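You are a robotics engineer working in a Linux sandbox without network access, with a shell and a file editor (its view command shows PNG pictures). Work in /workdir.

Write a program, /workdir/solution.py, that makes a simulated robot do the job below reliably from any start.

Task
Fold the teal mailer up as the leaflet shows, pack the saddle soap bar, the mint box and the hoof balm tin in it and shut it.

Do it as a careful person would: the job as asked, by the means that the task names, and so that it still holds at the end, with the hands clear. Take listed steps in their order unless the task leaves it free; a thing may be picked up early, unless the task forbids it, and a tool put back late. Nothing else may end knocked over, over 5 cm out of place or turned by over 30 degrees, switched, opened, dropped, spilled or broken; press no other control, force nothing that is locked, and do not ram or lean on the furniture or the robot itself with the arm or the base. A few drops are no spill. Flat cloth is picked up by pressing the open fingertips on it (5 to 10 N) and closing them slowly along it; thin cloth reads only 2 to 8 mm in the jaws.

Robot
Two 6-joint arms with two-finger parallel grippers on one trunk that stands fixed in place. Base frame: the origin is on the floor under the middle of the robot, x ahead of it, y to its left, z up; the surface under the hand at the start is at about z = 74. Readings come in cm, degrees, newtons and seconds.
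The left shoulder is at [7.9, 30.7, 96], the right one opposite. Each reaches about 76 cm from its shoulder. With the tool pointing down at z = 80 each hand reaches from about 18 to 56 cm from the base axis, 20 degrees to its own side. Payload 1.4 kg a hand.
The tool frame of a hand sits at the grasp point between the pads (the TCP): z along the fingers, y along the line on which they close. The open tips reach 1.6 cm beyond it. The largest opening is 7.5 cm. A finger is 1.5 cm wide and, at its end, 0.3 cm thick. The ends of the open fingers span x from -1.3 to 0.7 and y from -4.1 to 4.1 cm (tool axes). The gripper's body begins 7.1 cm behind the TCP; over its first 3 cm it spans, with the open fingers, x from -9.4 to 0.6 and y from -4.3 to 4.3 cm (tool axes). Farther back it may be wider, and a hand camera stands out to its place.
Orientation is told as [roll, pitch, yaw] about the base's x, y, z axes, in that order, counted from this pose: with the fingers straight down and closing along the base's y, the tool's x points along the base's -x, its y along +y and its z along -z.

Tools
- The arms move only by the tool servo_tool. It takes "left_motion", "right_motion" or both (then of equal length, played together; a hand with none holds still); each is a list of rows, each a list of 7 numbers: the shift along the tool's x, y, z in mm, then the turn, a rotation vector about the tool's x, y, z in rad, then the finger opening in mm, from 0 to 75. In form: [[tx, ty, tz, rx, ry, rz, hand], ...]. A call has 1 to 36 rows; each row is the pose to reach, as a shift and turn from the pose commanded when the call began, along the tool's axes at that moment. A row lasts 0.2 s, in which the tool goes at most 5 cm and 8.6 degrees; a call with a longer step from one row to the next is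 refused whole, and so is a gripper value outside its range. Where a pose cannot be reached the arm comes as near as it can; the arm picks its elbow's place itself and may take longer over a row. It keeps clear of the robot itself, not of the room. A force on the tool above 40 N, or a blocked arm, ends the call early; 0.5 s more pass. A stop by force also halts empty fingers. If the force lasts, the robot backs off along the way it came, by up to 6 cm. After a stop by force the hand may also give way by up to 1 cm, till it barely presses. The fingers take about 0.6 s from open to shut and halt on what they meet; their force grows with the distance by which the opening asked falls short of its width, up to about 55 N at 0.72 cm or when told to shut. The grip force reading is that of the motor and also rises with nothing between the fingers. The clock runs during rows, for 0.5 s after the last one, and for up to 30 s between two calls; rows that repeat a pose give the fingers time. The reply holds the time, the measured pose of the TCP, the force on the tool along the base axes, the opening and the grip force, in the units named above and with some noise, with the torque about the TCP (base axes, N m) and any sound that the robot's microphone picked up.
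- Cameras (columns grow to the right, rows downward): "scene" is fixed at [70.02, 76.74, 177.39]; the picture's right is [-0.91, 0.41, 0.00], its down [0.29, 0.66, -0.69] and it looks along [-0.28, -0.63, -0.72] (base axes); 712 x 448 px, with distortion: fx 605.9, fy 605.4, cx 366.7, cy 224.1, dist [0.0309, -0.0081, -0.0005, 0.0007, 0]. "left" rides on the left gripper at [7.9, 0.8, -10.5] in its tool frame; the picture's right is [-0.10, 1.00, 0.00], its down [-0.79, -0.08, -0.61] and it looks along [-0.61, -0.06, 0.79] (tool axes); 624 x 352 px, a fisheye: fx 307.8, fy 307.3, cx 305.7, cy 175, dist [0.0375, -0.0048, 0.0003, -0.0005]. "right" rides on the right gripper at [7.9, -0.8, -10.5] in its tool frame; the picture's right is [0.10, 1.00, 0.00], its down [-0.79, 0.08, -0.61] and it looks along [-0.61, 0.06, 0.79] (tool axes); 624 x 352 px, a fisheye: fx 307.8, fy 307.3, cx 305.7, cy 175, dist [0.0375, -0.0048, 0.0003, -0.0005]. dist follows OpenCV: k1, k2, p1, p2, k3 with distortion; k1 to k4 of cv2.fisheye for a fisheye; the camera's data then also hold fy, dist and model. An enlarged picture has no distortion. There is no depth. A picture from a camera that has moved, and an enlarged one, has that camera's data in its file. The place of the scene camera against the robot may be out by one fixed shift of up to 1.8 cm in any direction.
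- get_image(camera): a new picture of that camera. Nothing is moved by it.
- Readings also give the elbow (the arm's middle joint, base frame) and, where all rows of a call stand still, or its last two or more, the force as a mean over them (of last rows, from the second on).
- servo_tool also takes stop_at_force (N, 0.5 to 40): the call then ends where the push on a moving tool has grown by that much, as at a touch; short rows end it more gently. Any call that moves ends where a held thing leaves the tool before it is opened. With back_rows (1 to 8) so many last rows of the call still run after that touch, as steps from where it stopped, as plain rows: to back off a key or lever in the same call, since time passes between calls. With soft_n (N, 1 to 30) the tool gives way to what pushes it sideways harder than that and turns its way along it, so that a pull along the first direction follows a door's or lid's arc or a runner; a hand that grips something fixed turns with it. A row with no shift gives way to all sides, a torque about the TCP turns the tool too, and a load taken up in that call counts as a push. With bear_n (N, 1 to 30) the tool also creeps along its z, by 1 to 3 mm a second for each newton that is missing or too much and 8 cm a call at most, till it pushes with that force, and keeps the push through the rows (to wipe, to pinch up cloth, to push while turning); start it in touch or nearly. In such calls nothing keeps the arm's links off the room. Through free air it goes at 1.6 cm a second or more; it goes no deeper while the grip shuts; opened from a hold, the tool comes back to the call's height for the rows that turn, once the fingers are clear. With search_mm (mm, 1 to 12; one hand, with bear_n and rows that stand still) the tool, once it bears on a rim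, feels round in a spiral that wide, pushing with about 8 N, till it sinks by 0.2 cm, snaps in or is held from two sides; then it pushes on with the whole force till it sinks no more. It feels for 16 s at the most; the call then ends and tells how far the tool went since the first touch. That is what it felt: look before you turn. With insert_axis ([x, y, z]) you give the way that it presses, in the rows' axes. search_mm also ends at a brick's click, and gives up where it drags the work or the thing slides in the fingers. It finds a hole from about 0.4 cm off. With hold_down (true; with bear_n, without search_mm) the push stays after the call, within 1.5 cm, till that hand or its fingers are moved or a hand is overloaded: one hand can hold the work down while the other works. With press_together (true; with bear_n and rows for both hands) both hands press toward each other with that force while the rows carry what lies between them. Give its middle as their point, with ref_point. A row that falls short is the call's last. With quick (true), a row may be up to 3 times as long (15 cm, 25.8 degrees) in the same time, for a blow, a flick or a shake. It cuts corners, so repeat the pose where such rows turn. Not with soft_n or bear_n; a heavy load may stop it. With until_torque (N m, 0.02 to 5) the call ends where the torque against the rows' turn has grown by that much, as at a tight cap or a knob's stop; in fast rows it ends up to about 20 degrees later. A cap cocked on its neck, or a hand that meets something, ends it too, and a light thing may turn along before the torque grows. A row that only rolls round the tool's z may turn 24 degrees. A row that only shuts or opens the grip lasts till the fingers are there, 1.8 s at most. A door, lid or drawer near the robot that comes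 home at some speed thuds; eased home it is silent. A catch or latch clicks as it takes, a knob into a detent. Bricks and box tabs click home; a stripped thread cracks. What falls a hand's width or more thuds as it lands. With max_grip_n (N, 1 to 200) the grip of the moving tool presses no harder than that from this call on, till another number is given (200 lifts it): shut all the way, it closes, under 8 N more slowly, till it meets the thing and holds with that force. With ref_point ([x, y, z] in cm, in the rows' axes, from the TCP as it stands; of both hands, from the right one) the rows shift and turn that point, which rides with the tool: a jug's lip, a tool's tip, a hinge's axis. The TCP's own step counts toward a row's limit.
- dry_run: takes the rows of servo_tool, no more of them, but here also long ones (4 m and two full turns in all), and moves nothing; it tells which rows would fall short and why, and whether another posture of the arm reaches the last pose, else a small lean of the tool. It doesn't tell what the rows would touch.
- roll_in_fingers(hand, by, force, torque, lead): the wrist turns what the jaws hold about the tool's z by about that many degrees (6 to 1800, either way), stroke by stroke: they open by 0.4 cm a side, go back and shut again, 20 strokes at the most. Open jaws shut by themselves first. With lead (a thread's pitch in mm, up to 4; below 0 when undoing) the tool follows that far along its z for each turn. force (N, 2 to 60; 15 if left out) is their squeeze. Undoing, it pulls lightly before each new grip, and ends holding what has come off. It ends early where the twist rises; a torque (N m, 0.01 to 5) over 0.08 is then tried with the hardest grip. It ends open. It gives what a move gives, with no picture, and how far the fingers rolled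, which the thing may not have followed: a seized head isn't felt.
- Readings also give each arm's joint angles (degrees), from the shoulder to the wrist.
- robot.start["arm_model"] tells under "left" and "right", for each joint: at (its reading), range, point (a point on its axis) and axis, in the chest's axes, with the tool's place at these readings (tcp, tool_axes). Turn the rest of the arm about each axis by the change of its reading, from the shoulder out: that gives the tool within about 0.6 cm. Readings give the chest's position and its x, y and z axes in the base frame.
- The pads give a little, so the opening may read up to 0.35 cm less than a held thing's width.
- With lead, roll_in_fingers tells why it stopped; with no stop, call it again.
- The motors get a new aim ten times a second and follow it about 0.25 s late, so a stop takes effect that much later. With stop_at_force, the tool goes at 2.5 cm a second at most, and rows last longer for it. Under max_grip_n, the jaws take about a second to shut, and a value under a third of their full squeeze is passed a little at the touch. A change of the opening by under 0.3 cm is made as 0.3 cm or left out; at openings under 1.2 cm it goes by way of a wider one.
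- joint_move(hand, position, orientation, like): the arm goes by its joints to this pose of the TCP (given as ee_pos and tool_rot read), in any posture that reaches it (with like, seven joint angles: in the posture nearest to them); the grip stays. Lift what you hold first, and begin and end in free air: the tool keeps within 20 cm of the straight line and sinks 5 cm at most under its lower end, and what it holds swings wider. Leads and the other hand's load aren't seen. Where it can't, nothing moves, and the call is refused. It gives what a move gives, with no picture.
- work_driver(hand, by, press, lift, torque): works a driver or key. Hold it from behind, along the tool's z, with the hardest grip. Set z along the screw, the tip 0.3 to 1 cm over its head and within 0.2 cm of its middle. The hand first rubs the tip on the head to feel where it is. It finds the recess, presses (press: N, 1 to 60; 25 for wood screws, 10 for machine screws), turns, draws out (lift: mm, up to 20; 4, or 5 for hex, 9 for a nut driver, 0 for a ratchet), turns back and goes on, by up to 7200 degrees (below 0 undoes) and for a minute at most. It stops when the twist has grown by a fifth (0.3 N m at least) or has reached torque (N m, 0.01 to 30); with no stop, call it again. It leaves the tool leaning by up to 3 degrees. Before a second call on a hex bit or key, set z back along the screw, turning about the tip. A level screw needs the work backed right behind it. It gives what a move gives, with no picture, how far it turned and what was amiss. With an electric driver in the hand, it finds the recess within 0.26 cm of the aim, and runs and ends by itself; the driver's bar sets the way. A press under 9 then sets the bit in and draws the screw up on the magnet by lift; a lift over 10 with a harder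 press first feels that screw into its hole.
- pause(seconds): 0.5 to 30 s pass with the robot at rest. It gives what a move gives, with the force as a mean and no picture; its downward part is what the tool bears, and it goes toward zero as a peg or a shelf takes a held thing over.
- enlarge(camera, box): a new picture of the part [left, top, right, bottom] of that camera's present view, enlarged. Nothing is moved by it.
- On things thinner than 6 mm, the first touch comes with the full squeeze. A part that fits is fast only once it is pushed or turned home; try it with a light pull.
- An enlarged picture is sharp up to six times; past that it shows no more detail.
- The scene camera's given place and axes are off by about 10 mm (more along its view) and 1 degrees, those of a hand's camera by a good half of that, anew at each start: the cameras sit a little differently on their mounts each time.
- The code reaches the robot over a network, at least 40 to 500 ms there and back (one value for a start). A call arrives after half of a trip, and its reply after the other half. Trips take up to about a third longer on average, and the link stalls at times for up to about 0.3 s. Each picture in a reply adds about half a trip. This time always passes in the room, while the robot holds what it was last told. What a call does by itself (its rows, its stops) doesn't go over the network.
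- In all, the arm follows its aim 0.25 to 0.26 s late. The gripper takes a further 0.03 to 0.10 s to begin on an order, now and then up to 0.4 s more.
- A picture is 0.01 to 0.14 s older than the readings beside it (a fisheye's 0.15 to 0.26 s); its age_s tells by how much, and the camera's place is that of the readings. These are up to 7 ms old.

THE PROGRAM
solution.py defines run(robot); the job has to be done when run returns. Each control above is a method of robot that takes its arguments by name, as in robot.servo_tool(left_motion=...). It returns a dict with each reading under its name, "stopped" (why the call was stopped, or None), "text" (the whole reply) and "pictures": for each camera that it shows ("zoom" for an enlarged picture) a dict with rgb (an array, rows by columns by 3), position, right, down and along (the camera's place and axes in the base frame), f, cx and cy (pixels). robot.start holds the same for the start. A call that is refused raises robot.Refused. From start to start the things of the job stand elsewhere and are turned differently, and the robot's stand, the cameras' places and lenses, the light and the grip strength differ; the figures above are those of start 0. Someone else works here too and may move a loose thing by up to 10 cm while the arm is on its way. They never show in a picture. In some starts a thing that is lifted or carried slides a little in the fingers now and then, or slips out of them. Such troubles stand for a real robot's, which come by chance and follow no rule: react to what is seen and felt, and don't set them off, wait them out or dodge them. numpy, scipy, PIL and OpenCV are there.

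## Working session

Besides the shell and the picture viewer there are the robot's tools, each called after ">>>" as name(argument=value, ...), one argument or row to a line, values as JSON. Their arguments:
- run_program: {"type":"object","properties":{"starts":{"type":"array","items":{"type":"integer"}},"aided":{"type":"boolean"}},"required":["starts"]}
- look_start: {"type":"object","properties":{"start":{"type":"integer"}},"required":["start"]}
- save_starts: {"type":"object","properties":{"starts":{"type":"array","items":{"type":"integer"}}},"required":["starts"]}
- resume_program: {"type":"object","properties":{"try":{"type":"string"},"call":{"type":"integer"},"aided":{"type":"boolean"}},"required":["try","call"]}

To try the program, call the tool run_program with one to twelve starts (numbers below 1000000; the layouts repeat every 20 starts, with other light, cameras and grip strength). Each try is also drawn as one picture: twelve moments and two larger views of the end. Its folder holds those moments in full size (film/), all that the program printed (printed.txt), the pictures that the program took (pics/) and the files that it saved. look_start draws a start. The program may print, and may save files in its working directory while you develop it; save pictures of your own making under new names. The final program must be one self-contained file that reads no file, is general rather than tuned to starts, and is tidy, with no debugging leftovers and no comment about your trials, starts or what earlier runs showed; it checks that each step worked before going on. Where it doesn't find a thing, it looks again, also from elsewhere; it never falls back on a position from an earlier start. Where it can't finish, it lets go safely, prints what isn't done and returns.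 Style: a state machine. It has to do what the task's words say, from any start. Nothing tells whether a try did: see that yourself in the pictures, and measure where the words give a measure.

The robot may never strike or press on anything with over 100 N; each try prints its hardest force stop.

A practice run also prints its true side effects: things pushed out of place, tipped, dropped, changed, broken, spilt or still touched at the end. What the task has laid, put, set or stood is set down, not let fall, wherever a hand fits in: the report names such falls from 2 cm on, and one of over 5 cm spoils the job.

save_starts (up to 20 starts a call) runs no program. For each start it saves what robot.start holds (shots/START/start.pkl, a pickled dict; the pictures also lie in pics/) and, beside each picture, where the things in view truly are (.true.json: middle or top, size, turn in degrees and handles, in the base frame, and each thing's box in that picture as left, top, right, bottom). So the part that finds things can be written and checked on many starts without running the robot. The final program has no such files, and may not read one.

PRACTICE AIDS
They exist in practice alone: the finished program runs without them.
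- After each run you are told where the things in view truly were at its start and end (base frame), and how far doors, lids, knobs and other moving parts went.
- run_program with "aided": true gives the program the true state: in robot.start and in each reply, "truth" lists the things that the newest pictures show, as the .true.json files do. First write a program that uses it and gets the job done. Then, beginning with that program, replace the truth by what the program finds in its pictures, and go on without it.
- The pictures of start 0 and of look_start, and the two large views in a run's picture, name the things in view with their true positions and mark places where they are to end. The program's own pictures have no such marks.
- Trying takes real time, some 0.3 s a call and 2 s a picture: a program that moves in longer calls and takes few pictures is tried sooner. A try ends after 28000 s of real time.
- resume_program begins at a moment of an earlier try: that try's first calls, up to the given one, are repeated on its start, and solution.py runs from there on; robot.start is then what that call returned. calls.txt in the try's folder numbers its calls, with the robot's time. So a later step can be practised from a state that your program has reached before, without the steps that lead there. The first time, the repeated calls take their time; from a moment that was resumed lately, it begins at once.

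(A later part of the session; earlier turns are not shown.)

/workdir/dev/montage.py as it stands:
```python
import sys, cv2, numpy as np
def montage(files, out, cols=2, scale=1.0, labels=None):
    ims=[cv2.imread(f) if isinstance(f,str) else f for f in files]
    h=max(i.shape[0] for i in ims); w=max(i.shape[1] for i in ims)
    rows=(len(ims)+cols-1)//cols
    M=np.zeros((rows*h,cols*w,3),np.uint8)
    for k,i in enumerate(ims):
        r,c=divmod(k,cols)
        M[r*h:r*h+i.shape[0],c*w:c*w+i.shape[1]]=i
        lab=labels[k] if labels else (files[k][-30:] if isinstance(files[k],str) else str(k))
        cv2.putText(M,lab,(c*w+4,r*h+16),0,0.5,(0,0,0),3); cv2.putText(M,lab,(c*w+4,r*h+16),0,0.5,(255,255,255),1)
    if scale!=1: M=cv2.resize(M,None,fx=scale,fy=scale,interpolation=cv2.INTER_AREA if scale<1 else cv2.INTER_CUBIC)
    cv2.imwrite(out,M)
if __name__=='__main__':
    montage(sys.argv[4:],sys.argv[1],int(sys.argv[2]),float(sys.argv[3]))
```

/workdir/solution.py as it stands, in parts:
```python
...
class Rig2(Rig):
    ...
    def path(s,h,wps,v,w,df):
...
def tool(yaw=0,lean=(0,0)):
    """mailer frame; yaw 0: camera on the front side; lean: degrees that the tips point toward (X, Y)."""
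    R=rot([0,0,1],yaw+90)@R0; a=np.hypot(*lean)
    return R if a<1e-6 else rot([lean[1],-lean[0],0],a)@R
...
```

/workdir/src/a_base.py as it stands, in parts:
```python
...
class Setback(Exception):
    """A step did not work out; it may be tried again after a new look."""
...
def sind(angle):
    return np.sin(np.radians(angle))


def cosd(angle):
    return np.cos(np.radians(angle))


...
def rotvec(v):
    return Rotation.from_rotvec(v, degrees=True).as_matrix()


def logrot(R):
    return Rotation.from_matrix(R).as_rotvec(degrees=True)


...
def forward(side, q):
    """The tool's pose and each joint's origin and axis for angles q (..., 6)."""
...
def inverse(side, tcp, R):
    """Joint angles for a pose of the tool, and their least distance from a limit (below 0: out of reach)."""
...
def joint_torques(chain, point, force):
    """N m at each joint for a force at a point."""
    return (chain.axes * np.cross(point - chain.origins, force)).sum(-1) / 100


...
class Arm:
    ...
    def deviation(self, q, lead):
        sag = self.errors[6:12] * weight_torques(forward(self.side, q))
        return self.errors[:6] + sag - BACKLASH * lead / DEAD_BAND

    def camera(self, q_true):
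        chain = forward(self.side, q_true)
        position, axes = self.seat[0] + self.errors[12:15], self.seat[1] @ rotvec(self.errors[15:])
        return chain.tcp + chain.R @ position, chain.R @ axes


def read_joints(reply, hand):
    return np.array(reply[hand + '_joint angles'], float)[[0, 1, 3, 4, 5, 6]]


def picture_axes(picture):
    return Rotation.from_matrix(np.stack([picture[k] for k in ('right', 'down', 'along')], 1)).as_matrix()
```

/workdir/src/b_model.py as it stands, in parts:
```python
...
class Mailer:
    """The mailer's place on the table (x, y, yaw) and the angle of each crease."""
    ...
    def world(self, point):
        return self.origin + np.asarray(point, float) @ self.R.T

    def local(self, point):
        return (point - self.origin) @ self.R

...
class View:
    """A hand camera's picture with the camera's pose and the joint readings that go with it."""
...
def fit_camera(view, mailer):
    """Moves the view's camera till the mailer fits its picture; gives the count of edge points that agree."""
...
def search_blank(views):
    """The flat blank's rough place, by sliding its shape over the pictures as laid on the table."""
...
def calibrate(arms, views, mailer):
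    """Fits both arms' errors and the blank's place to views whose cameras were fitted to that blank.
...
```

```bash
cd /workdir; python3 dev/montage.py view/a.png 3 0.75 runs/015_start7/pics/027_zoom.png runs/015_start7/pics/034_zoom.png runs/015_start7/pics/044_zoom.png runs/015_start7/pics/021_zoom.png runs/015_start7/pics/006_zoom.png shots/7/pics/000_right.png; python3 -c "
from PIL import Image; print(Image.open('/workdir/view/a.png').size)"
```

```text
(1602, 674)
```

View /workdir/view/a.png

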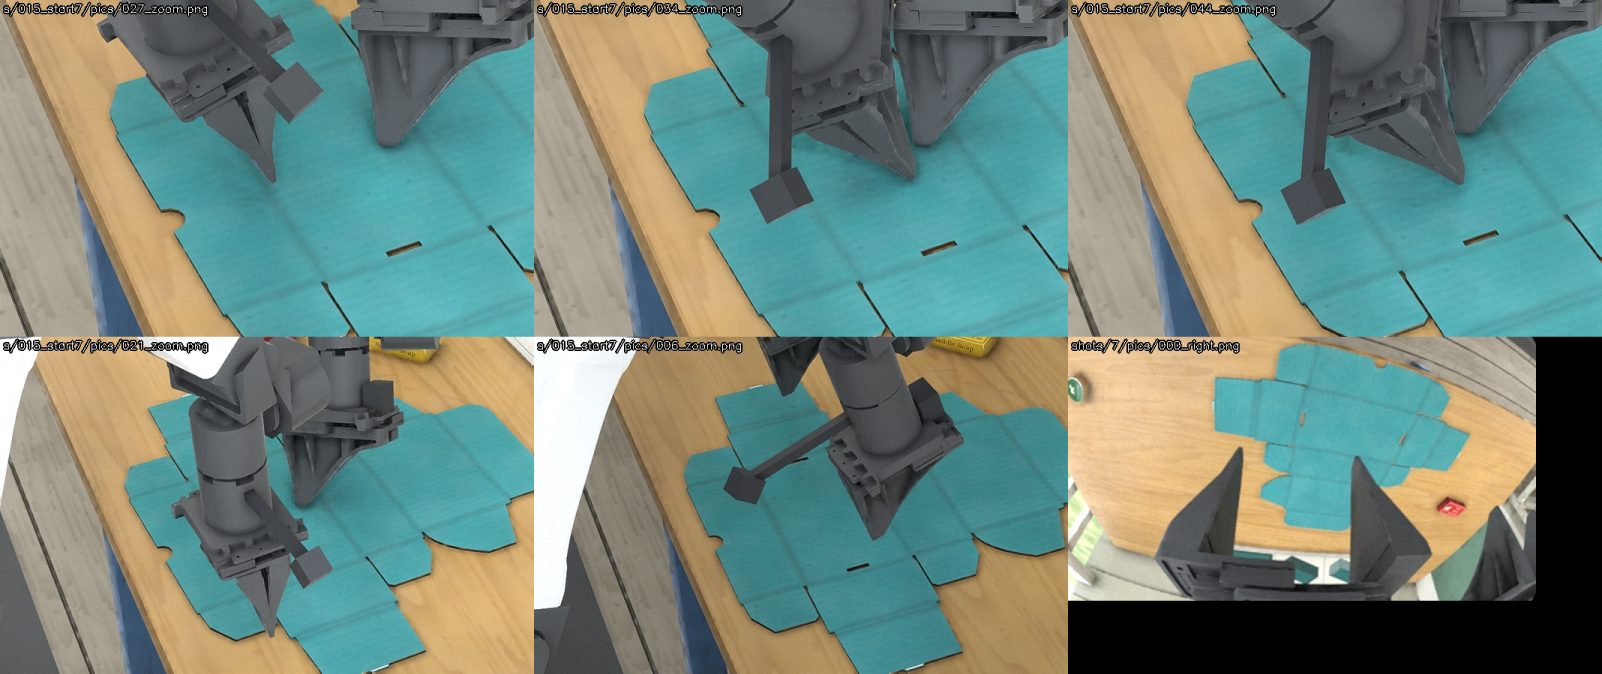

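```bash
cd /workdir; cat > src/c_rig.py <<'E'


# ---------------------------------------------------------------- motion

Pose = namedtuple('Pose', 'tip R gap push at', defaults=(0.0, np.zeros(3), TIP))
Pose.__doc__ = """Place of the point between the fingertips, attitude, opening, and the push on the work
with the point of the tool where it acts."""

ROW_SHIFT, ROW_TURN, ROWS_IN_CALL = 4.8, 8.2, 36


def between(a, b, part):
    R = rotvec(part * logrot(b.R @ a.R.T)) @ a.R
    return Pose(a.tip + part * (b.tip - a.tip), R, *(x + part * (y - x) for x, y in zip(a[2:], b[2:])))


def turn_between(a, b):
    return np.linalg.norm(logrot(a @ b.T))


class Hand(Arm):
    """Turns wanted poses and pushes into aims for the soft, sticky joints."""

    def __init__(self, hand, start):
        super().__init__(hand, start)
        self.name = hand
        self.take_over(start, min(start[hand + '_finger_gap'], 7.5))

    def take_over(self, reply, gap):
        """Goes on from where the arm is read to be, as at the start and after a stop."""
        R = Rotation.from_euler('xyz', reply[self.name + '_tool_rot'], degrees=True).as_matrix() @ DOWN
        self.aim, self.lead = (vec(*reply[self.name + '_ee_pos']), R), np.zeros(6)
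        self.pose = self.measured(reply)._replace(gap=gap)
        self.q = self.joints(self.pose)[0]

    def measured(self, reply):
        q = read_joints(reply, self.name)
        chain = forward(self.side, q + self.deviation(q, self.lead))
        return Pose(chain.tcp + chain.R @ TIP, chain.R, reply[self.name + '_finger_gap'])

    def joints(self, pose):
        return inverse(self.side, pose.tip - pose.R @ TIP, pose.R)

    def reaches(self, *poses, margin=6):
        return all(self.joints(pose)[1] >= margin for pose in poses)

    def aim_at(self, pose):
        q = self.joints(pose)[0]
        self.lead = np.clip(self.lead + 6 * (q - self.q), -DEAD_BAND, DEAD_BAND)
        self.q, self.pose = q, pose
        chain = forward(self.side, q)
        give = joint_torques(chain, chain.tcp + chain.R @ pose.at, pose.push) / STIFFNESS
        return np.clip(q - self.deviation(q, self.lead) + self.lead - DROOP + give, JOINT_LOW, JOINT_HIGH)

    def row(self, tcp, R, gap):
        start, axes = self.aim
        return [*map(float, np.r_[10 * axes.T @ (tcp - start), np.radians(logrot(axes.T @ R))]),
                float(np.clip(10 * gap, 0, 75))]


class Rig:
    """Both arms and their cameras."""

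    def __init__(self, robot):
        self.robot, self.reply = robot, robot.start
        self.hands = {hand: Hand(hand, robot.start) for hand in HANDS}
        self.sounds = []

    def move(self, paths, speed=2.5, turn=5.0, rest=0, **options):
        """Takes each hand through its poses, in straight lines and in step with the other hand.
        speed and turn are per row of 0.2 s; rest rows at the end let the arm catch up."""
        legs = max(map(len, paths.values()))
        paths = {hand: [self.hands[hand].pose, *path] + path[-1:] * (legs - len(path)) for hand, path in paths.items()}
        steps = {hand: [] for hand in paths}
        for leg in range(legs):
            ends = {hand: path[leg:leg + 2] for hand, path in paths.items()}
            count = int(np.ceil(max(max(np.linalg.norm(b.tip - a.tip) / speed, turn_between(a.R, b.R) / turn,
                                        np.linalg.norm(b.push - a.push) / 2.5, abs(b.gap - a.gap) / speed / 2, 0.5)
                                    for a, b in ends.values())))
            for hand, (a, b) in ends.items():
                steps[hand] += [between(a, b, (i + 1) / count) for i in range(count)]
        self.play({hand: poses + poses[-1:] * rest for hand, poses in steps.items()}, **options)

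    def play(self, steps, **options):
        if not all(self.hands[hand].reaches(*poses, margin=-1) for hand, poses in steps.items()):
            raise Setback('a pose is out of reach')
        rows, last = [], {hand: self.hands[hand].aim for hand in steps}
        for poses in zip(*steps.values()):
            aims = {hand: forward(SIDE[hand], self.hands[hand].aim_at(pose))[:2] for hand, pose in zip(steps, poses)}
            count = 1 + int(max(max(np.linalg.norm(tcp - last[hand][0]) / ROW_SHIFT,
                                    turn_between(R, last[hand][1]) / ROW_TURN) for hand, (tcp, R) in aims.items()))
            rows += [{hand: between(Pose(*last[hand], pose.gap), Pose(*aims[hand], pose.gap), (i + 1) / count)[:3]
                      for hand, pose in zip(steps, poses)} for i in range(count)]
            last = aims
        for first in range(0, len(rows), ROWS_IN_CALL):
            self.send(rows[first:first + ROWS_IN_CALL], options)

    def send(self, rows, options):
        motions = {hand + '_motion': [self.hands[hand].row(*row[hand]) for row in rows] for hand in rows[0]}
        self.note(self.robot.servo_tool(**motions, **options))
        for hand, (tcp, R, gap) in rows[-1].items():
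            self.hands[hand].aim = tcp, R
            if self.reply['stopped']:
                self.hands[hand].take_over(self.reply, gap)
        if self.reply['stopped']:
            raise Setback(self.reply['stopped'])

    def note(self, reply):
        self.reply = reply
        self.sounds += [line for line in reply['text'].splitlines() if 'click' in line.lower()]

    def wait(self, seconds=0.5):
        self.note(self.robot.pause(seconds=seconds))

    def at(self, hand):
        return self.hands[hand].measured(self.reply)

    def view(self, hand, reply=None):
        reply = reply or self.robot.get_image(camera=hand)
        arm, q = self.hands[hand], read_joints(reply, hand)
        return View(hand, reply['pictures'][hand], q, arm.lead, arm.camera(q + arm.deviation(q, arm.lead)))
E
cat > dev/hooks.py <<'E'


# ================================================================ development hooks
import sys, pickle, base64, time, traceback, zlib
np.set_printoptions(precision=2, suppress=True, linewidth=170)
SHORT={'front wall':'front','back wall':'back','lid':'lid','tuck flap':'tuck'}
for _h in HANDS:
    SHORT.update({f'{_h} front ear':f'{_h} front ear',f'{_h} back ear':f'{_h} back ear',f'{_h} lid wing':f'{_h} wing',f'{_h} outer wall':f'{_h} outer',f'{_h} wall top':f'{_h} top',f'{_h} inner wall':f'{_h} inner'})
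def abbr(n): return ''.join(w[0] for w in n.split()) if ' ' in n else n
class Spy:
    """Counts calls and keeps the newest truth."""
    def __init__(s,robot,n=0):
        s.robot=robot; s.n=n; s.start=robot.start; s.Refused=robot.Refused; s.truth={}; s.take(robot.start); s.time=robot.start.get('time',0); s.scene=robot.start['pictures'].get('scene')
    def take(s,r):
        s.new={t['name']:t for t in r.get('truth',[]) or []}; s.truth.update(s.new); s.time=r.get('time',0)
    def __getattr__(s,name):
        def call(**kw):
            r=getattr(s.robot,name)(**kw); s.n+=1
            if r.get('pictures'): s.take(r)
            s.time=r.get('time',s.time)
            extra=[l for l in r['text'].splitlines() if any(w in l.lower() for w in ('sound','click','heard','thud','short','could not','left the'))]
            if r.get('stopped') or extra: print('   !',s.n,r.get('stopped'),[e[:200] for e in extra])
            return r
        return call
    def mailer(s):
        m=s.truth['teal mailer']; v={'x':m['centre'][0],'y':m['centre'][1],'yaw':m['yaw']}
        v.update({SHORT[n[12:]]:t['now'] for n,t in s.truth.items() if n[12:] in SHORT and 'now' in t})
        return Mailer(v)
    def snap(s,tag='',at=(0,3,4),half=17):
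        c=s.scene; d=s.mailer().world(at)-c['position']; z=d@c['along']; u=c['cx']+c['f']*(d@c['right'])/z; v=c['cy']+c['f']*(d@c['down'])/z; r=half*c['f']/z
        s.enlarge(camera='scene',box=[int(b) for b in (max(0,u-r*1.5),max(0,v-r),min(712,u+r*1.5),min(448,v+r))])
        m=s.mailer(); seen={SHORT.get(n[12:]) for n in s.new}
        print(f"#{s.n} t{s.time:.0f} {tag} M({m['x']},{m['y']},{m['yaw']:.0f}) tilt{s.truth['teal mailer'].get('tilt')}",' '.join(f"{abbr(k)}{'=' if k in seen else '~'}{m[k]:.0f}" for k in NAMES[1:] if abs(m[k])>0.6))
        return m
def save(name,rig,**more):
    spy=rig.robot; rig.robot=None; reply=rig.reply; rig.reply={k:v for k,v in reply.items() if k!='pictures'}
    scene={k:v for k,v in spy.scene.items() if k!='rgb'}
    open(f'ck_{name}.pkl','wb').write(pickle.dumps(dict(n=spy.n,hands={h:a.__dict__|{'pose':tuple(a.pose)} for h,a in rig.hands.items()},reply=rig.reply,sounds=rig.sounds,scene=scene,truth=spy.truth,more=more)))
    rig.robot=spy; rig.reply=reply; print('saved',name,'call',spy.n)
def restore(robot):
    d=pickle.loads(zlib.decompress(base64.b64decode(CHECKPOINT))); rig=Rig.__new__(Rig); rig.robot=Spy(robot,d['n']); rig.robot.scene=d['scene']; rig.robot.truth=d['truth']
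    rig.reply=d['reply']; rig.sounds=d['sounds']; rig.hands={}
    for h,a in d['hands'].items():
        rig.hands[h]=Hand.__new__(Hand); rig.hands[h].__dict__.update(a); rig.hands[h].pose=Pose(*a['pose'])
    return rig,d['more']
def report(rig,m,hand,tag=''):
    p=rig.at(hand); w=rig.hands[hand].pose
    print(f"  {tag} {hand[0]} tip={m.local(p.tip)} e={(p.tip-w.tip)@m.R} dR={(logrot(p.R@w.R.T)@m.R).round(0)} g={p.gap}")
def keep_view(rig,hand,tag):
    v=rig.view(hand); m=rig.robot.mailer()
    pickle.dump(dict(hand=hand,picture=dict(rgb=v.rgb,f=v.focal[0],fy=v.focal[1],cx=v.centre[0],cy=v.centre[1],dist=v.lens[:-1][::-1]),q=v.q,lead=v.lead,pose=(v.eye,v.axes),truth=m.values),open(f'view_{rig.robot.n:03d}_{tag}.pkl','wb'))
    return v
def logged(body):
    def run(robot):
        out=sys.stdout; sys.stdout=open('log.txt','w',buffering=1)
        try: body(robot)
        except Exception: print(traceback.format_exc()[-900:])
        finally: sys.stdout=out
    return run
E
cat > dev/build.py <<'E'
"""build.py [experiment.py [checkpoint.pkl]] -> solution.py (no argument: the final program)"""
import sys,glob,base64,zlib,pickle
s=''.join(open(f).read() for f in sorted(glob.glob('/workdir/src/*.py')))
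if len(sys.argv)>1:
    s+=open('/workdir/dev/hooks.py').read()
    if len(sys.argv)>2:
        b=open(sys.argv[2],'rb').read(); s+=f"CHECKPOINT={base64.b64encode(zlib.compress(b))!r}\n"; print('resume at call',pickle.loads(b)['n'])
    else: s+='CHECKPOINT=None\n'
    s+=''.join(open(f).read() for f in sys.argv[1].split(','))
open('/workdir/solution.py','w').write(s); compile(s,'solution.py','exec')
E
cat > dev/f1.py <<'E'
def P(m,tip,R,gap=0.,push=(0,0,0),at=TIP):
    R=m.R@R; return Pose(m.world(tip)-R@(np.array(at,float)-TIP),R,gap,m.R@np.array(push,float),np.array(at,float))
VIEWS=[((12,-4,16),0,(0,0)),((5,0,8),0,(-30,0)),((10,3,10),60,(0,0)),((8,0,8),80,(-40,0)),((6,-5,9),45,(-18,18)),((6,6,10),0,(0,25)),((3,-2,8),-45,(0,5)),((8,-11,8),0,(0,30)),((16,0,7),20,(10,0))]
def mir(s,tip,yaw,lean): return (s*tip[0],tip[1],tip[2]),tool(s*yaw,(s*lean[0],lean[1]))
def standby(m,h): return P(m,*mir(SIDE[h],(25,-6,18),0,(0,0)))
def calibration(rig,m):
    rig.move({h:[standby(m,h)] for h in HANDS}); V=[]
    for h in HANDS:
        for v in VIEWS:
            rig.move({h:[P(m,*mir(SIDE[h],*v),gap=7.5)]},speed=3,turn=6,rest=5); V.append(rig.view(h))
        rig.move({h:[standby(m,h)]},speed=3,turn=6)
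    n=[fit_camera(v,m) for v in V]; print(np.array(n)); V=[v for v,k in zip(V,n) if k>40]
    m,mis=calibrate(rig.hands,V,m); print(m['x'],m['y'],m['yaw'],mis)
    for h in HANDS: print(rig.hands[h].errors)
    rig.wait(1)
    for h,a in rig.hands.items(): a.pose=a.measured(rig.reply)._replace(gap=a.pose.gap); a.q=a.joints(a.pose)[0]
    return m
E
cat > dev/g1.py <<'E'
@logged
def run(robot):
    rig=Rig(Spy(robot)); spy=rig.robot
    m=search_blank([rig.view(h,robot.start) for h in HANDS]); print(m['x'],m['y'],m['yaw'])
    m=calibration(rig,m.but({'yaw':-90})); spy.snap(); save('cal',rig,m=m.values)
    for h in HANDS:
        s=SIDE[h]
        for tip,yaw,lean in (((3,-8,0),90,(0,0)),((12,0,0),0,(0,0)),((4,0,0),0,(0,30)),((5,22,0),0,(0,30))):
            p=lambda z,f=0:P(m,*mir(s,(tip[0],tip[1],z),yaw,lean),push=(0,0,-f))
            rig.move({h:[p(4),p(1.5)]},rest=4); report(rig,m,h,'air')
            rig.move({h:[p(.3),p(.3,4)]},speed=.5,rest=3); report(rig,m,h,'   touch')
            rig.move({h:[p(.3),p(6)]})
        rig.move({h:[standby(m,h)]})
E
python3 dev/build.py dev/f1.py,dev/g1.py && python3 - <<'E'
exec(open('/workdir/solution.py').read())
m=Mailer({'x':38.3,'y':-1,'yaw':-90})
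for h in HANDS:
    print([round(inverse(SIDE[h],p.tip-p.R@TIP,p.R)[1]) for p in [P(m,*mir(SIDE[h],*v)) for v in VIEWS]+[standby(m,h),P(m,*mir(SIDE[h],(5,22,0),0,(0,30)))]])
E
```

```text
[22, 54, 24, 52, 54, 43, 35, 42, 31, 22, 4]
[23, 55, 26, 51, 50, 48, 37, 38, 33, 22, 8]
```

>>> run_program(
  starts=[7,2],
  aided=true,
)

```text
start 7: the program ran to its end; ended at 6 s after 3 calls; force stops 0; side effects: none; picture: runs/016_start7/film.png
truly, at the start (base frame, cm): teal mailer middle [38.3, -1.0, 74.1], turned -90.0 degrees; saddle soap bar middle [64.7, 21.2, 74.9], turned -48.0 degrees; teal mailer inside top [38.7, -1.0, 74.3], turned -90.0 degrees; mint box middle [52.5, 30.1, 74.8], turned 78.0 degrees; hoof balm tin middle [36.5, -51.7, 74.9], turned 162.0 degrees; teal mailer right front ear middle [30.0, -12.2, 74.1], turned to -0.0 degrees (shut 90.0, open 0.0); teal mailer right outer wall middle [38.2, -13.5, 74.1], turned to -0.0 degrees (shut 90.0, open 0.0); teal mailer right wall top middle [38.2, -17.0, 74.1], turned to -0.0 degrees (shut 90.0, open 0.0); teal mailer left front ear middle [30.2, 10.3, 74.1], turned to -0.0 degrees (shut 90.0, open 0.0); teal mailer front wall middle [30.0, -1.0, 74.1], turned to 0.0 degrees (shut 90.0, open 0.0); teal mailer right inner wall middle [38.2, -20.4, 74.1], turned to -0.0 degrees (shut 90.0, open 0.0); teal mailer left outer wall middle [38.3, 11.5, 74.1], turned to -0.0 degrees (shut 90.0, open 0.0); teal mailer left wall top middle [38.3, 15.0, 74.1], turned to -0.0 degrees (shut 90.0, open 0.0); teal mailer left inner wall middle [38.4, 18.4, 74.1], turned to -0.0 degrees (shut 90.0, open 0.0); teal mailer right back ear middle [46.4, -12.3, 74.1], turned to 0.0 degrees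 (shut 90.0, open 0.0); teal mailer left back ear middle [46.5, 10.2, 74.1], turned to 0.0 degrees (shut 90.0, open 0.0)
truly, at the end (base frame, cm): teal mailer middle [38.3, -1.0, 74.1], turned -90.0 degrees; saddle soap bar middle [64.7, 21.2, 74.9], turned -48.0 degrees; teal mailer inside top [38.7, -1.0, 74.3], turned -90.0 degrees; mint box middle [52.5, 30.1, 74.8], turned 78.0 degrees; hoof balm tin middle [36.5, -51.7, 74.9], turned 162.0 degrees; teal mailer left front ear middle [30.2, 10.3, 74.1], turned to -0.0 degrees (shut 90.0, open 0.0); teal mailer left outer wall middle [38.3, 11.5, 74.1], turned to -0.0 degrees (shut 90.0, open 0.0); teal mailer left wall top middle [38.3, 15.0, 74.1], turned to -0.0 degrees (shut 90.0, open 0.0); teal mailer left inner wall middle [38.4, 18.4, 74.1], turned to -0.0 degrees (shut 90.0, open 0.0); teal mailer front wall middle [30.0, -1.0, 74.1], turned to 0.0 degrees (shut 90.0, open 0.0); teal mailer right inner wall middle [38.2, -20.4, 74.1], turned to -0.0 degrees (shut 90.0, open 0.0); teal mailer left back ear middle [46.5, 10.2, 74.1], turned to 0.0 degrees (shut 90.0, open 0.0); teal mailer right wall top middle [38.2, -17.0, 74.1], turned to -0.0 degrees (shut 90.0, open 0.0); teal mailer right front ear middle [30.0, -12.2, 74.1], turned to -0.0 degrees (shut 90.0, open 0.0); teal mailer right outer wall middle [38.2, -13.5, 74.1], turned to -0.0 degrees (shut 90.0, open 0.0); teal mailer back wall middle [46.6, -1.0, 74.1], turned to -0.0 degrees (shut 90.0, open 0.0)
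truly, parts that move: teal mailer right front ear turns from 90 (shut) to 0 (open) degrees: -0 at the start, -0 to -0 on the way, -0 at the end; teal mailer right outer wall turns from 90 (shut) to 0 (open) degrees: -0 at the start, -0 to -0 on the way, -0 at the end; teal mailer right wall top turns from 90 (shut) to 0 (open) degrees: -0 at the start, -0 to -0 on the way, -0 at the end; teal mailer left front ear turns from 90 (shut) to 0 (open) degrees: -0 at the start, -0 to -0 on the way, -0 at the end; teal mailer front wall turns from 90 (shut) to 0 (open) degrees: 0 at the start, 0 to 0 on the way, 0 at the end; teal mailer right inner wall turns from 90 (shut) to 0 (open) degrees: -0 at the start, -0 to -0 on the way, -0 at the end; teal mailer left outer wall turns from 90 (shut) to 0 (open) degrees: -0 at the start, -0 to -0 on the way, -0 at the end; teal mailer left wall top turns from 90 (shut) to 0 (open) degrees: -0 at the start, -0 to -0 on the way, -0 at the end

start 2: the program ran to its end; ended at 5 s after 3 calls; force stops 0; side effects: none; picture: runs/016_start2/film.png
truly, at the start (base frame, cm): teal mailer middle [34.2, 9.2, 74.1], turned -88.0 degrees; saddle soap bar middle [41.1, 51.0, 74.9], turned 147.0 degrees; teal mailer inside top [34.6, 9.2, 74.3], turned -88.0 degrees; mint box middle [48.9, 35.1, 74.8], turned 125.0 degrees; hoof balm tin middle [42.7, -18.8, 74.9], turned -44.0 degrees; teal mailer right front ear middle [26.5, -2.4, 74.1], turned to -0.0 degrees (shut 90.0, open 0.0); teal mailer right outer wall middle [34.7, -3.3, 74.1], turned to -0.0 degrees (shut 90.0, open 0.0); teal mailer front wall middle [26.0, 8.8, 74.1], turned to 0.0 degrees (shut 90.0, open 0.0); teal mailer right wall top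 middle [34.8, -6.8, 74.1], turned to -0.0 degrees (shut 90.0, open 0.0); teal mailer left inner wall middle [33.5, 28.5, 74.1], turned to -0.0 degrees (shut 90.0, open 0.0); teal mailer left wall top middle [33.6, 25.1, 74.1], turned to -0.0 degrees (shut 90.0, open 0.0); teal mailer right inner wall middle [35.0, -10.2, 74.1], turned to -0.0 degrees (shut 90.0, open 0.0); teal mailer left outer wall middle [33.8, 21.6, 74.1], turned to -0.0 degrees (shut 90.0, open 0.0); teal mailer left front ear middle [25.7, 20.1, 74.1], turned to -0.0 degrees (shut 90.0, open 0.0); teal mailer right back ear middle [42.8, -1.8, 74.1], turned to 0.0 degrees (shut 90.0, open 0.0); teal mailer left back ear middle [42.0, 20.7, 74.1], turned to 0.0 degrees (shut 90.0, open 0.0)
truly, at the end (base frame, cm): teal mailer middle [34.2, 9.2, 74.1], turned -88.0 degrees; saddle soap bar middle [41.1, 51.0, 74.9], turned 147.0 degrees; teal mailer inside top [34.6, 9.2, 74.3], turned -88.0 degrees; mint box middle [48.9, 35.1, 74.8], turned 125.0 degrees; hoof balm tin middle [42.7, -18.8, 74.9], turned -44.0 degrees; teal mailer left front ear middle [25.7, 20.1, 74.1], turned to -0.0 degrees (shut 90.0, open 0.0); teal mailer left outer wall middle [33.8, 21.6, 74.1], turned to -0.0 degrees (shut 90.0, open 0.0); teal mailer front wall middle [26.0, 8.8, 74.1], turned to 0.0 degrees (shut 90.0, open 0.0); teal mailer left wall top middle [33.6, 25.1, 74.1], turned to -0.0 degrees (shut 90.0, open 0.0); teal mailer left inner wall middle [33.5, 28.5, 74.1], turned to -0.0 degrees (shut 90.0, open 0.0); teal mailer left back ear middle [42.0, 20.7, 74.1], turned to 0.0 degrees (shut 90.0, open 0.0); teal mailer right inner wall middle [35.0, -10.2, 74.1], turned to -0.0 degrees (shut 90.0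, open 0.0); teal mailer back wall middle [42.5, 9.5, 74.1], turned to -0.0 degrees (shut 90.0, open 0.0); teal mailer right wall top middle [34.8, -6.8, 74.1], turned to -0.0 degrees (shut 90.0, open 0.0); teal mailer right front ear middle [26.5, -2.4, 74.1], turned to -0.0 degrees (shut 90.0, open 0.0); teal mailer right outer wall middle [34.7, -3.3, 74.1], turned to -0.0 degrees (shut 90.0, open 0.0)
truly, parts that move: teal mailer right front ear turns from 90 (shut) to 0 (open) degrees: -0 at the start, -0 to -0 on the way, -0 at the end; teal mailer right outer wall turns from 90 (shut) to 0 (open) degrees: -0 at the start, -0 to -0 on the way, -0 at the end; teal mailer front wall turns from 90 (shut) to 0 (open) degrees: 0 at the start, 0 to 0 on the way, 0 at the end; teal mailer right wall top turns from 90 (shut) to 0 (open) degrees: -0 at the start, -0 to -0 on the way, -0 at the end; teal mailer left inner wall turns from 90 (shut) to 0 (open) degrees: -0 at the start, -0 to -0 on the way, -0 at the end; teal mailer left wall top turns from 90 (shut) to 0 (open) degrees: -0 at the start, -0 to -0 on the way, -0 at the end; teal mailer right inner wall turns from 90 (shut) to 0 (open) degrees: -0 at the start, -0 to -0 on the way, -0 at the end; teal mailer left outer wall turns from 90 (shut) to 0 (open) degrees: -0 at the start, -0 to -0 on the way, -0 at the end
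```

```bash
cd /workdir; for d in $(ls -d runs/* | tail -2); do echo $d; cat $d/log.txt; done; head -3 $d/calls.txt; ls $d
```

```text
runs/016_start2
32.5 6.0 -88
Traceback (most recent call last):
  File "solution.py", line 614, in run
    try: body(robot)
         ~~~~^^^^^^^
  File "solution.py", line 640, in run
    m=calibration(rig,m.but({'yaw':-90})); spy.snap(); save('cal',rig,m=m.values)
  File "solution.py", line 628, in calibration
    rig.move({h:[P(m,*mir(SIDE[h],*v),gap=7.5)]},speed=3,turn=6,rest=5); V.append(rig.view(h))
                                                                                  ~~~~~~~~^^^
  File "solution.py", line 557, in view
    arm, q = self.hands[hand], read_joints(reply, hand)
                               ~~~~~~~~~~~^^^^^^^^^^^^^
  File "solution.py", line 157, in read_joints
    return np.array(reply[hand + '_joint angles'], float)[[0, 1, 3, 4, 5, 6]]
                    ~~~~~^^^^^^^^^^^^^^^^^^^^^^^^
KeyError: 'left_joint angles'

runs/016_start7
37.0 -1.5 -92
Traceback (most recent call last):
  File "solution.py", line 614, in run
    try: body(robot)
         ~~~~^^^^^^^
  File "solution.py", line 640, in run
    m=calibration(rig,m.but({'yaw':-90})); spy.snap(); save('cal',rig,m=m.values)
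  File "solution.py", line 628, in calibration
    rig.move({h:[P(m,*mir(SIDE[h],*v),gap=7.5)]},speed=3,turn=6,rest=5); V.append(rig.view(h))
                                                                                  ~~~~~~~~^^^
  File "solution.py", line 557, in view
    arm, q = self.hands[hand], read_joints(reply, hand)
                               ~~~~~~~~~~~^^^^^^^^^^^^^
  File "solution.py", line 157, in read_joints
    return np.array(reply[hand + '_joint angles'], float)[[0, 1, 3, 4, 5, 6]]
                    ~~~~~^^^^^^^^^^^^^^^^^^^^^^^^
KeyError: 'left_joint angles'

1 2.2 s servo_tool
2 5.0 s servo_tool
3 5.3 s get_image
calls.txt
film
film.png
log.txt
pics
printed.txt
solution.py
```

```bash
cd /workdir; cat runs/016_start7/pics/003_left.json | head -c 700; python3 - <<'E'
s=open('src/c_rig.py').read()
old=s[s.index("    def view(self, hand, reply=None):"):]
new='''    def view(self, hand, picture=None):
        picture = picture or self.robot.get_image(camera=hand)['pictures'][hand]
        arm = self.hands[hand]
        R = picture_axes(picture) @ arm.seat[1].T
        q = inverse(arm.side, picture['position'] - R @ arm.seat[0], R)[0]
        return View(hand, picture, q, arm.lead, arm.camera(q + arm.deviation(q, arm.lead)))
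'''
open('src/c_rig.py','w').write(s.replace(old,new))
E
sed -i "s/rig.view(h,robot.start)/rig.view(h,robot.start['pictures'][h])/" dev/g1.py; python3 dev/build.py dev/f1.py,dev/g1.py
```

```text
cat: runs/016_start7/pics/003_left.json: No such file or directory
```

>>> run_program(
  starts=[7],
  aided=true,
)

```text
start 7: the program ran to its end; ended at 158 s after 67 calls; force stops 0; side effects: none; picture: runs/017_start7/film.png
truly, at the start (base frame, cm): teal mailer middle [38.3, -1.0, 74.1], turned -90.0 degrees; saddle soap bar middle [64.7, 21.2, 74.9], turned -48.0 degrees; teal mailer inside top [38.7, -1.0, 74.3], turned -90.0 degrees; mint box middle [52.5, 30.1, 74.8], turned 78.0 degrees; hoof balm tin middle [36.5, -51.7, 74.9], turned 162.0 degrees; teal mailer right front ear middle [30.0, -12.2, 74.1], turned to -0.0 degrees (shut 90.0, open 0.0); teal mailer right outer wall middle [38.2, -13.5, 74.1], turned to -0.0 degrees (shut 90.0, open 0.0); teal mailer right wall top middle [38.2, -17.0, 74.1], turned to -0.0 degrees (shut 90.0, open 0.0); teal mailer left front ear middle [30.2, 10.3, 74.1], turned to -0.0 degrees (shut 90.0, open 0.0); teal mailer front wall middle [30.0, -1.0, 74.1], turned to 0.0 degrees (shut 90.0, open 0.0); teal mailer right inner wall middle [38.2, -20.4, 74.1], turned to -0.0 degrees (shut 90.0, open 0.0); teal mailer left outer wall middle [38.3, 11.5, 74.1], turned to -0.0 degrees (shut 90.0, open 0.0); teal mailer left wall top middle [38.3, 15.0, 74.1], turned to -0.0 degrees (shut 90.0, open 0.0); teal mailer left inner wall middle [38.4, 18.4, 74.1], turned to -0.0 degrees (shut 90.0, open 0.0); teal mailer right back ear middle [46.4, -12.3, 74.1], turned to 0.0 degrees (shut 90.0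, open 0.0); teal mailer left back ear middle [46.5, 10.2, 74.1], turned to 0.0 degrees (shut 90.0, open 0.0)
truly, at the end (base frame, cm): teal mailer middle [38.3, -1.0, 74.2], turned -90.0 degrees; saddle soap bar middle [64.7, 21.2, 74.9], turned -48.0 degrees; teal mailer inside top [38.7, -1.0, 74.3], turned -90.0 degrees; mint box middle [52.5, 30.1, 74.8], turned 78.0 degrees; hoof balm tin middle [36.5, -51.7, 74.9], turned 162.0 degrees; teal mailer left inner wall middle [38.4, 18.4, 74.2], turned to 0.0 degrees (shut 90.0, open 0.0); teal mailer right inner wall middle [38.2, -20.4, 74.2], turned to 0.0 degrees (shut 90.0, open 0.0); teal mailer right wall top middle [38.2, -17.0, 74.2], turned to 0.1 degrees (shut 90.0, open 0.0); teal mailer left wall top middle [38.3, 15.0, 74.2], turned to 0.0 degrees (shut 90.0, open 0.0); teal mailer right front ear middle [30.1, -12.2, 74.2], turned to 0.0 degrees (shut 90.0, open 0.0); teal mailer right outer wall middle [38.2, -13.5, 74.2], turned to 0.0 degrees (shut 90.0, open 0.0); teal mailer left front ear middle [30.2, 10.3, 74.2], turned to 0.0 degrees (shut 90.0, open 0.0); teal mailer left outer wall middle [38.3, 11.5, 74.2], turned to 0.0 degrees (shut 90.0, open 0.0); teal mailer right back ear middle [46.4, -12.3, 74.2], turned to 0.0 degrees (shut 90.0, open 0.0); teal mailer left back ear middle [46.5, 10.2, 74.2], turned to 0.0 degrees (shut 90.0, open 0.0); teal mailer front wall middle [30.0, -1.0, 74.2], turned to 0.0 degrees (shut 90.0, open 0.0)
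truly, parts that move: teal mailer right front ear turns from 90 (shut) to 0 (open) degrees: -0 at the start, -0 to -0 on the way, 0 at the end; teal mailer right outer wall turns from 90 (shut) to 0 (open) degrees: -0 at the start, -0 to -0 on the way, 0 at the end; teal mailer right wall top turns from 90 (shut) to 0 (open) degrees: -0 at the start, -0 to 0.1 on the way, 0.1 at the end; teal mailer left front ear turns from 90 (shut) to 0 (open) degrees: -0 at the start, -0 to -0 on the way, 0 at the end; teal mailer front wall turns from 90 (shut) to 0 (open) degrees: 0 at the start, 0 to 0 on the way, 0 at the end; teal mailer right inner wall turns from 90 (shut) to 0 (open) degrees: -0 at the start, -0 to -0 on the way, 0 at the end; teal mailer left outer wall turns from 90 (shut) to 0 (open) degrees: -0 at the start, -0 to -0 on the way, 0 at the end; teal mailer left wall top turns from 90 (shut) to 0 (open) degrees: -0 at the start, -0 to -0 on the way, 0 at the end
```

```bash
cd /workdir; for d in $(ls -d runs/* | tail -1); do echo $d; cat $d/log.txt; done
```

```text
runs/017_start7
37.0 -1.5 -92
[447 267 310 278 290 222 282 261 344 430 274 321 278 308 211 236 229 406]
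38.512167476165104 -0.6902440877237782 -89.51210113044336 [1.17 0.79 0.9  0.96 0.66 0.72 0.81 1.17 1.19 1.27 0.63 0.86 1.15 0.88 0.55 0.79 1.03 1.13]
[-0.47  0.86 -2.12  1.08  0.67  0.84  0.   -0.04  0.33  0.51  0.49  0.    0.36  0.17 -0.44  0.24  0.21 -0.01]
[ 0.91  0.75 -1.6  -0.97  0.93 -4.15  0.   -0.04  0.27  0.51  0.22  0.    0.93 -0.11 -0.39 -0.56 -0.03 -0.27]
#41 t0  M(38.3,-1.0,-90) tilt0 
saved cal call 41
  air l tip=[-2.81 -8.29  1.36] e=[ 0.19 -0.29 -0.14] dR=[-0. -0. -1.] g=0.0
     touch l tip=[-2.69 -8.2   0.48] e=[ 0.31 -0.2   0.18] dR=[-0. -1. -1.] g=0.0
  air l tip=[-12.03  -0.04   1.37] e=[-0.03 -0.04 -0.13] dR=[-0. -0.  0.] g=0.0
     touch l tip=[-11.94   0.12   0.36] e=[0.06 0.12 0.06] dR=[ 0. -0.  0.] g=0.0
  air l tip=[-4.08 -0.22  1.36] e=[-0.08 -0.22 -0.14] dR=[-0.  0.  0.] g=0.0
     touch l tip=[-3.94 -0.09  0.74] e=[ 0.06 -0.09  0.44] dR=[ 0. -0.  0.] g=0.0
  air l tip=[-5.09 22.1   1.57] e=[-0.09  0.1   0.07] dR=[ 0. -0. -0.] g=0.0
     touch l tip=[-5.14 21.96  0.67] e=[-0.14 -0.04  0.37] dR=[-0. -0. -0.] g=0.0
  air r tip=[ 2.76 -8.11  1.41] e=[-0.24 -0.11 -0.09] dR=[-0.  1.  0.] g=0.0
     touch r tip=[ 2.8  -8.19  0.37] e=[-0.2  -0.19  0.07] dR=[-0.  1.  0.] g=0.0
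  air r tip=[11.82 -0.03  1.46] e=[-0.18 -0.03 -0.04] dR=[ 0.  1. -0.] g=0.0
     touch r tip=[11.85 -0.04  0.16] e=[-0.15 -0.04 -0.14] dR=[ 0.  0. -0.] g=0.0
  air r tip=[ 4.1  -0.09  1.44] e=[ 0.1  -0.09 -0.06] dR=[ 0. -0. -0.] g=0.0
     touch r tip=[ 4.15 -0.11  0.58] e=[ 0.15 -0.11  0.28] dR=[ 0. -0. -0.] g=0.0
  air r tip=[ 4.92 22.32  1.53] e=[-0.08  0.32  0.03] dR=[0. 0. 0.] g=0.0
     touch r tip=[ 4.97 22.07  0.47] e=[-0.03  0.07  0.17] dR=[-0.  0.  1.] g=0.0
```

```bash
cd /workdir
cat >> dev/f1.py <<'E'
class X:
    """experiment context: the mailer is followed by truth plus the calibration's offset"""
    def __init__(s,robot):
        s.rig,more=restore(robot); s.spy=s.rig.robot; s.m=Mailer(more['m']); t=s.spy.mailer()
        s.off=more.get('off') or {k:s.m[k]-t[k] for k in ('x','y','yaw')}
    def snap(s,tag='',**kw):
        t=s.spy.snap(tag,**kw); s.m=t.but({k:t[k]+s.off[k] for k in s.off}); return s.m
    def P(s,*a,**k): return P(s.m,*a,**k)
    def go(s,left=None,right=None,**kw): s.rig.move({h:p for h,p in (('left',left),('right',right)) if p is not None},**kw)
    def rep(s,h,tag=''): report(s.rig,s.m,h,tag)
    def tip(s,h):
        p=s.rig.at(h); return s.m.local(p.tip+p.R@(s.rig.hands[h].pose.at-TIP))
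    def save(s,name): save(name,s.rig,m=s.m.values,off=s.off)
    def press(s,h,xy,R,gap=0,n=20,above=6):
        p=lambda z,f=0:s.P((*xy,z),R,gap,(0,0,-f))
        s.go(**{h:[p(above)]}); s.go(**{h:[p(1.2),p(.4),p(.4,n)]},speed=1.2,rest=1)
    def lift(s,h,up=6):
        p=s.rig.hands[h].pose._replace(push=np.zeros(3)); s.go(**{h:[p,p._replace(tip=p.tip+up*EZ)]})
E
cat > dev/g2.py <<'E'
@logged
def run(robot):
    x=X(robot); x.press('left',(-3,-2),tool(-90,(30,0)),6,25); x.rep('left','hold')
    R=tool(0,(0,30)); at=(.4,.3,1.6); Y=22.6; r=Y-5.15; E=7.68
    for N in (4,6):
        p=lambda X_,y,z,f=(0,0,0):x.P((X_,y,z),R,0,f,at)
        x.go(right=[p(E+1,Y,5)]); x.go(right=[p(E+1,Y,1),p(E+1,Y,0),p(E+1,Y,0,(0,0,-3))],speed=.6,rest=2); x.rep('right','down'); zc=x.tip('right')[2]
        x.go(right=[p(E+1,Y,zc,(0,0,-1.5)),p(E,Y,zc,(-2,0,-1.5)),p(E,Y,zc,(-N,0,-1.5))],speed=.3,rest=3); x.rep('right','push')
        arc=lambda a,n=N,out=0:p(E+out,5.15+r*cosd(a),zc+r*sind(a),(-n,.7*cosd(a)*(n>0),.7*sind(a)*(n>0)))
        a0=0
        for a1 in (10,30,60,92):
            x.go(right=[arc(a) for a in np.arange(a0+2,a1+1,2)],speed=.7,rest=2); x.rep('right',f'N{N} {a1}'); m=x.snap(at=(0,10,6),half=20); a0=a1
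            if m['back']<a1/3: break
        t=x.tip('right'); x.go(right=[p(*t),p(*(t+(4,0,0)))],speed=1.5,rest=3); m=x.snap('rest',at=(0,10,6),half=20)
        if m['back']>10: break
    x.go(right=[p(20,5,22)]); x.save('lifted')
E
python3 dev/build.py dev/f1.py,dev/g2.py runs/017_start7/ck_cal.pkl
```

```text
resume at call 41
```

>>> resume_program(
  try="017_start7",
  call=41,
  aided=true,
)

```text
start 7: the program ran to its end; ended at 115 s after 14 calls; force stops 0; side effects: prize box is still touched; prize box front is still touched; picture: runs/018_start7/film.png
truly, at the start (base frame, cm): teal mailer middle [38.3, -1.0, 74.1], turned -90.0 degrees; saddle soap bar middle [64.7, 21.2, 74.9], turned -48.0 degrees; teal mailer inside top [38.7, -1.0, 74.3], turned -90.0 degrees; mint box middle [52.5, 30.1, 74.8], turned 78.0 degrees; hoof balm tin middle [36.5, -51.7, 74.9], turned 162.0 degrees; teal mailer right front ear middle [30.0, -12.2, 74.1], turned to -0.0 degrees (shut 90.0, open 0.0); teal mailer right outer wall middle [38.2, -13.5, 74.1], turned to -0.0 degrees (shut 90.0, open 0.0); teal mailer right wall top middle [38.2, -17.0, 74.1], turned to -0.0 degrees (shut 90.0, open 0.0); teal mailer left front ear middle [30.2, 10.3, 74.1], turned to -0.0 degrees (shut 90.0, open 0.0); teal mailer front wall middle [30.0, -1.0, 74.1], turned to 0.0 degrees (shut 90.0, open 0.0); teal mailer right inner wall middle [38.2, -20.4, 74.1], turned to -0.0 degrees (shut 90.0, open 0.0); teal mailer left outer wall middle [38.3, 11.5, 74.1], turned to -0.0 degrees (shut 90.0, open 0.0); teal mailer left wall top middle [38.3, 15.0, 74.1], turned to -0.0 degrees (shut 90.0, open 0.0); teal mailer left inner wall middle [38.4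, 18.4, 74.1], turned to -0.0 degrees (shut 90.0, open 0.0); teal mailer right back ear middle [46.4, -12.3, 74.1], turned to 0.0 degrees (shut 90.0, open 0.0); teal mailer left back ear middle [46.5, 10.2, 74.1], turned to 0.0 degrees (shut 90.0, open 0.0)
truly, at the end (base frame, cm): teal mailer middle [38.5, -0.9, 74.1], turned -89.0 degrees; saddle soap bar middle [64.7, 21.2, 74.9], turned -48.0 degrees; teal mailer inside top [38.9, -0.9, 74.3], turned -89.0 degrees; mint box middle [52.5, 30.1, 74.8], turned 78.0 degrees; hoof balm tin middle [36.5, -51.7, 74.9], turned 162.0 degrees; teal mailer tuck flap middle [62.7, -0.4, 74.1], turned to 0.0 degrees (shut 90.0, open 0.0); teal mailer front wall middle [30.2, -1.0, 74.1], turned to 0.0 degrees (shut 90.0, open 0.0); teal mailer lid middle [54.9, -0.6, 74.2], turned to -0.1 degrees (shut 90.0, open 0.0); teal mailer left outer wall middle [38.2, 11.6, 74.1], turned to 0.0 degrees (shut 90.0, open 0.0); teal mailer left front ear middle [30.1, 10.2, 74.2], turned to 0.0 degrees (shut 90.0, open 0.0); teal mailer right lid wing middle [55.1, -11.1, 74.2], turned to -0.0 degrees (shut 90.0, open 0.0); teal mailer back wall middle [46.8, -0.7, 74.2], turned to 0.0 degrees (shut 90.0, open 0.0); teal mailer left wall top middle [38.2, 15.1, 74.2], turned to -0.0 degrees (shut 90.0, open 0.0); teal mailer left back ear middle [46.4, 10.5, 74.2], turned to 0.0 degrees (shut 90.0, open 0.0); teal mailer left inner wall middle [38.1, 18.5, 74.2], turned to -0.0 degrees (shut 90.0, open 0.0); teal mailer left lid wing middle [54.7, 9.9, 74.2], turned to 0.0 degrees (shut 90.0, open 0.0)
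truly, parts that move: teal mailer right front ear turns from 90 (shut) to 0 (open) degrees: -0 at the start, -0 to -0 on the way, 0 at the end; teal mailer right outer wall turns from 90 (shut) to 0 (open) degrees: -0 at the start, -0 to -0 on the way, 0 at the end; teal mailer right wall top turns from 90 (shut) to 0 (open) degrees: -0 at the start, -0 to -0 on the way, -0 at the end; teal mailer left front ear turns from 90 (shut) to 0 (open) degrees: -0 at the start, -0 to -0 on the way, 0 at the end; teal mailer front wall turns from 90 (shut) to 0 (open) degrees: 0 at the start, 0 to 0 on the way, 0 at the end; teal mailer right inner wall turns from 90 (shut) to 0 (open) degrees: -0 at the start, -0 to -0 on the way, -0 at the end; teal mailer left outer wall turns from 90 (shut) to 0 (open) degrees: -0 at the start, -0 to -0 on the way, 0 at the end; teal mailer left wall top turns from 90 (shut) to 0 (open) degrees: -0 at the start, -0 to -0 on the way, -0 at the end
```

```bash
cd /workdir; for d in $(ls -d runs/* | tail -1); do echo $d; cat $d/log.txt; done
```

```text
runs/018_start7
  hold l tip=[-3.67 -3.09 -0.17] e=[-0.67 -1.09 -0.57] dR=[-2.  2. -1.] g=6.03
  down r tip=[ 8.93 22.8   0.2 ] e=[-0.05 -0.14  0.  ] dR=[-0. -0. -0.] g=0.0
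  push r tip=[ 7.73 22.74  0.3 ] e=[-0.25 -0.21  0.1 ] dR=[-0. -0. -0.] g=0.0
  N4 10 r tip=[ 5.18 22.68  3.68] e=[-2.8  -0.01  0.45] dR=[1. 3. 2.] g=0.0
#48 t0  M(38.3,-1.0,-90) tilt0 
#50 t0 rest M(38.3,-1.0,-90) tilt0 
  down r tip=[ 8.99 22.72  0.19] e=[ 0.01 -0.23 -0.01] dR=[-0.  0.  0.] g=0.0
  push r tip=[ 7.62 22.71  0.29] e=[-0.36 -0.23  0.1 ] dR=[-0. -0. -0.] g=0.0
  N6 10 r tip=[ 3.18 22.75  4.56] e=[-4.8   0.06  1.34] dR=[2. 6. 3.] g=0.0
#55 t0  M(38.5,-0.9,-89) tilt0 
 body(robot)
         ~~~~^^^^^^^
  File "solution.py", line 669, in run
    t=x.tip('right'); x.go(right=[p(*t),p(*(t+(4,0,0)))],speed=1.5,rest=3); m=x.snap('rest',at=(0,10,6),half=20)
                      ~~~~^^^^^^^^^^^^^^^^^^^^^^^^^^^^^^^^^^^^^^^^^^^^^^^^
  File "solution.py", line 646, in go
    def go(s,left=None,right=None,**kw): s.rig.move({h:p for h,p in (('left',left),('right',right)) if p is not None},**kw)
                                         ~~~~~~~~~~^^^^^^^^^^^^^^^^^^^^^^^^^^^^^^^^^^^^^^^^^^^^^^^^^^^^^^^^^^^^^^^^^^^^^^^^
  File "solution.py", line 519, in move
    self.play({hand: poses + poses[-1:] * rest for hand, poses in steps.items()}, **options)
    ~~~~~~~~~^^^^^^^^^^^^^^^^^^^^^^^^^^^^^^^^^^^^^^^^^^^^^^^^^^^^^^^^^^^^^^^^^^^^^^^^^^^^^^^
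  File "solution.py", line 523, in play
    raise Setback('a pose is out of reach')
<run_path>.Setback: a pose is out of reach
```

```bash
cd /workdir; cat >> dev/f1.py <<'E'
def tipzoom(x,h,half=30):
    a=x.rig.hands[h]; p=a.seat[1].T@(a.pose.at-a.seat[0]); off=np.hypot(*p[:2]); u,v=vec(306,175)+308*p[:2]/off*np.arctan2(off,p[2])
    x.spy.enlarge(camera=h,box=[int(u-half*1.5),int(v-half),int(u+half*1.5),int(v+half)])
E
cat > dev/g2.py <<'E'
@logged
def run(robot):
    x=X(robot); x.press('left',(-3,-2),tool(-90,(30,0)),6,22); x.rep('left','hold')
    Y=22.6; r=Y-5.15; E=7.68
    for N,lean in ((4,8),(6,8),(6,20)):
        R=tool(0,(-lean,28)); at=(0,-3.75,1.6)
        p=lambda X_,y,z,f=(0,0,0):x.P((X_,y,z),R,7.5,f,at)
        x.go(right=[p(E+.8,Y,5)]); x.go(right=[p(E+.8,Y,1),p(E+.8,Y,0.2),p(E+.8,Y,0.2,(0,0,-3))],speed=.6,rest=2); zc=x.tip('right')[2]; print('down',x.tip('right'))
        x.go(right=[p(E+.8,Y,zc,(0,0,-3)),p(E,Y,zc,(-2,0,-3)),p(E,Y,zc,(-N-2,0,-3))],speed=.3,rest=3); print('push',x.tip('right')); tipzoom(x,'right')
        arc=lambda a,n=N,out=0:p(E+out,5.15+r*cosd(a),zc+r*sind(a),(-n,.7*cosd(a)*(n>0),.7*sind(a)*(n>0)))
        x.go(right=[arc(0),arc(1),arc(2)],speed=.1,rest=2); print('2',x.tip('right')); tipzoom(x,'right')
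        a0=2
        for a1 in (10,30,60,92):
            x.go(right=[arc(a) for a in np.arange(a0+2,a1+1,2)],speed=.7,rest=2); print(f'N{N} {a1}',x.tip('right')); m=x.snap(at=(0,10,6),half=20); a0=a1
            if m['back']<a1/3: break
        t=x.tip('right'); x.go(right=[p(*t),p(*(t+(3,-1,1)))],speed=1.5,rest=3); m=x.snap('rest',at=(0,10,6),half=20)
        if m['back']>10: break
    x.go(right=[p(20,5,22)]); x.save('lifted')
E
python3 dev/build.py dev/f1.py,dev/g2.py runs/017_start7/ck_cal.pkl
```

```text
resume at call 41
```

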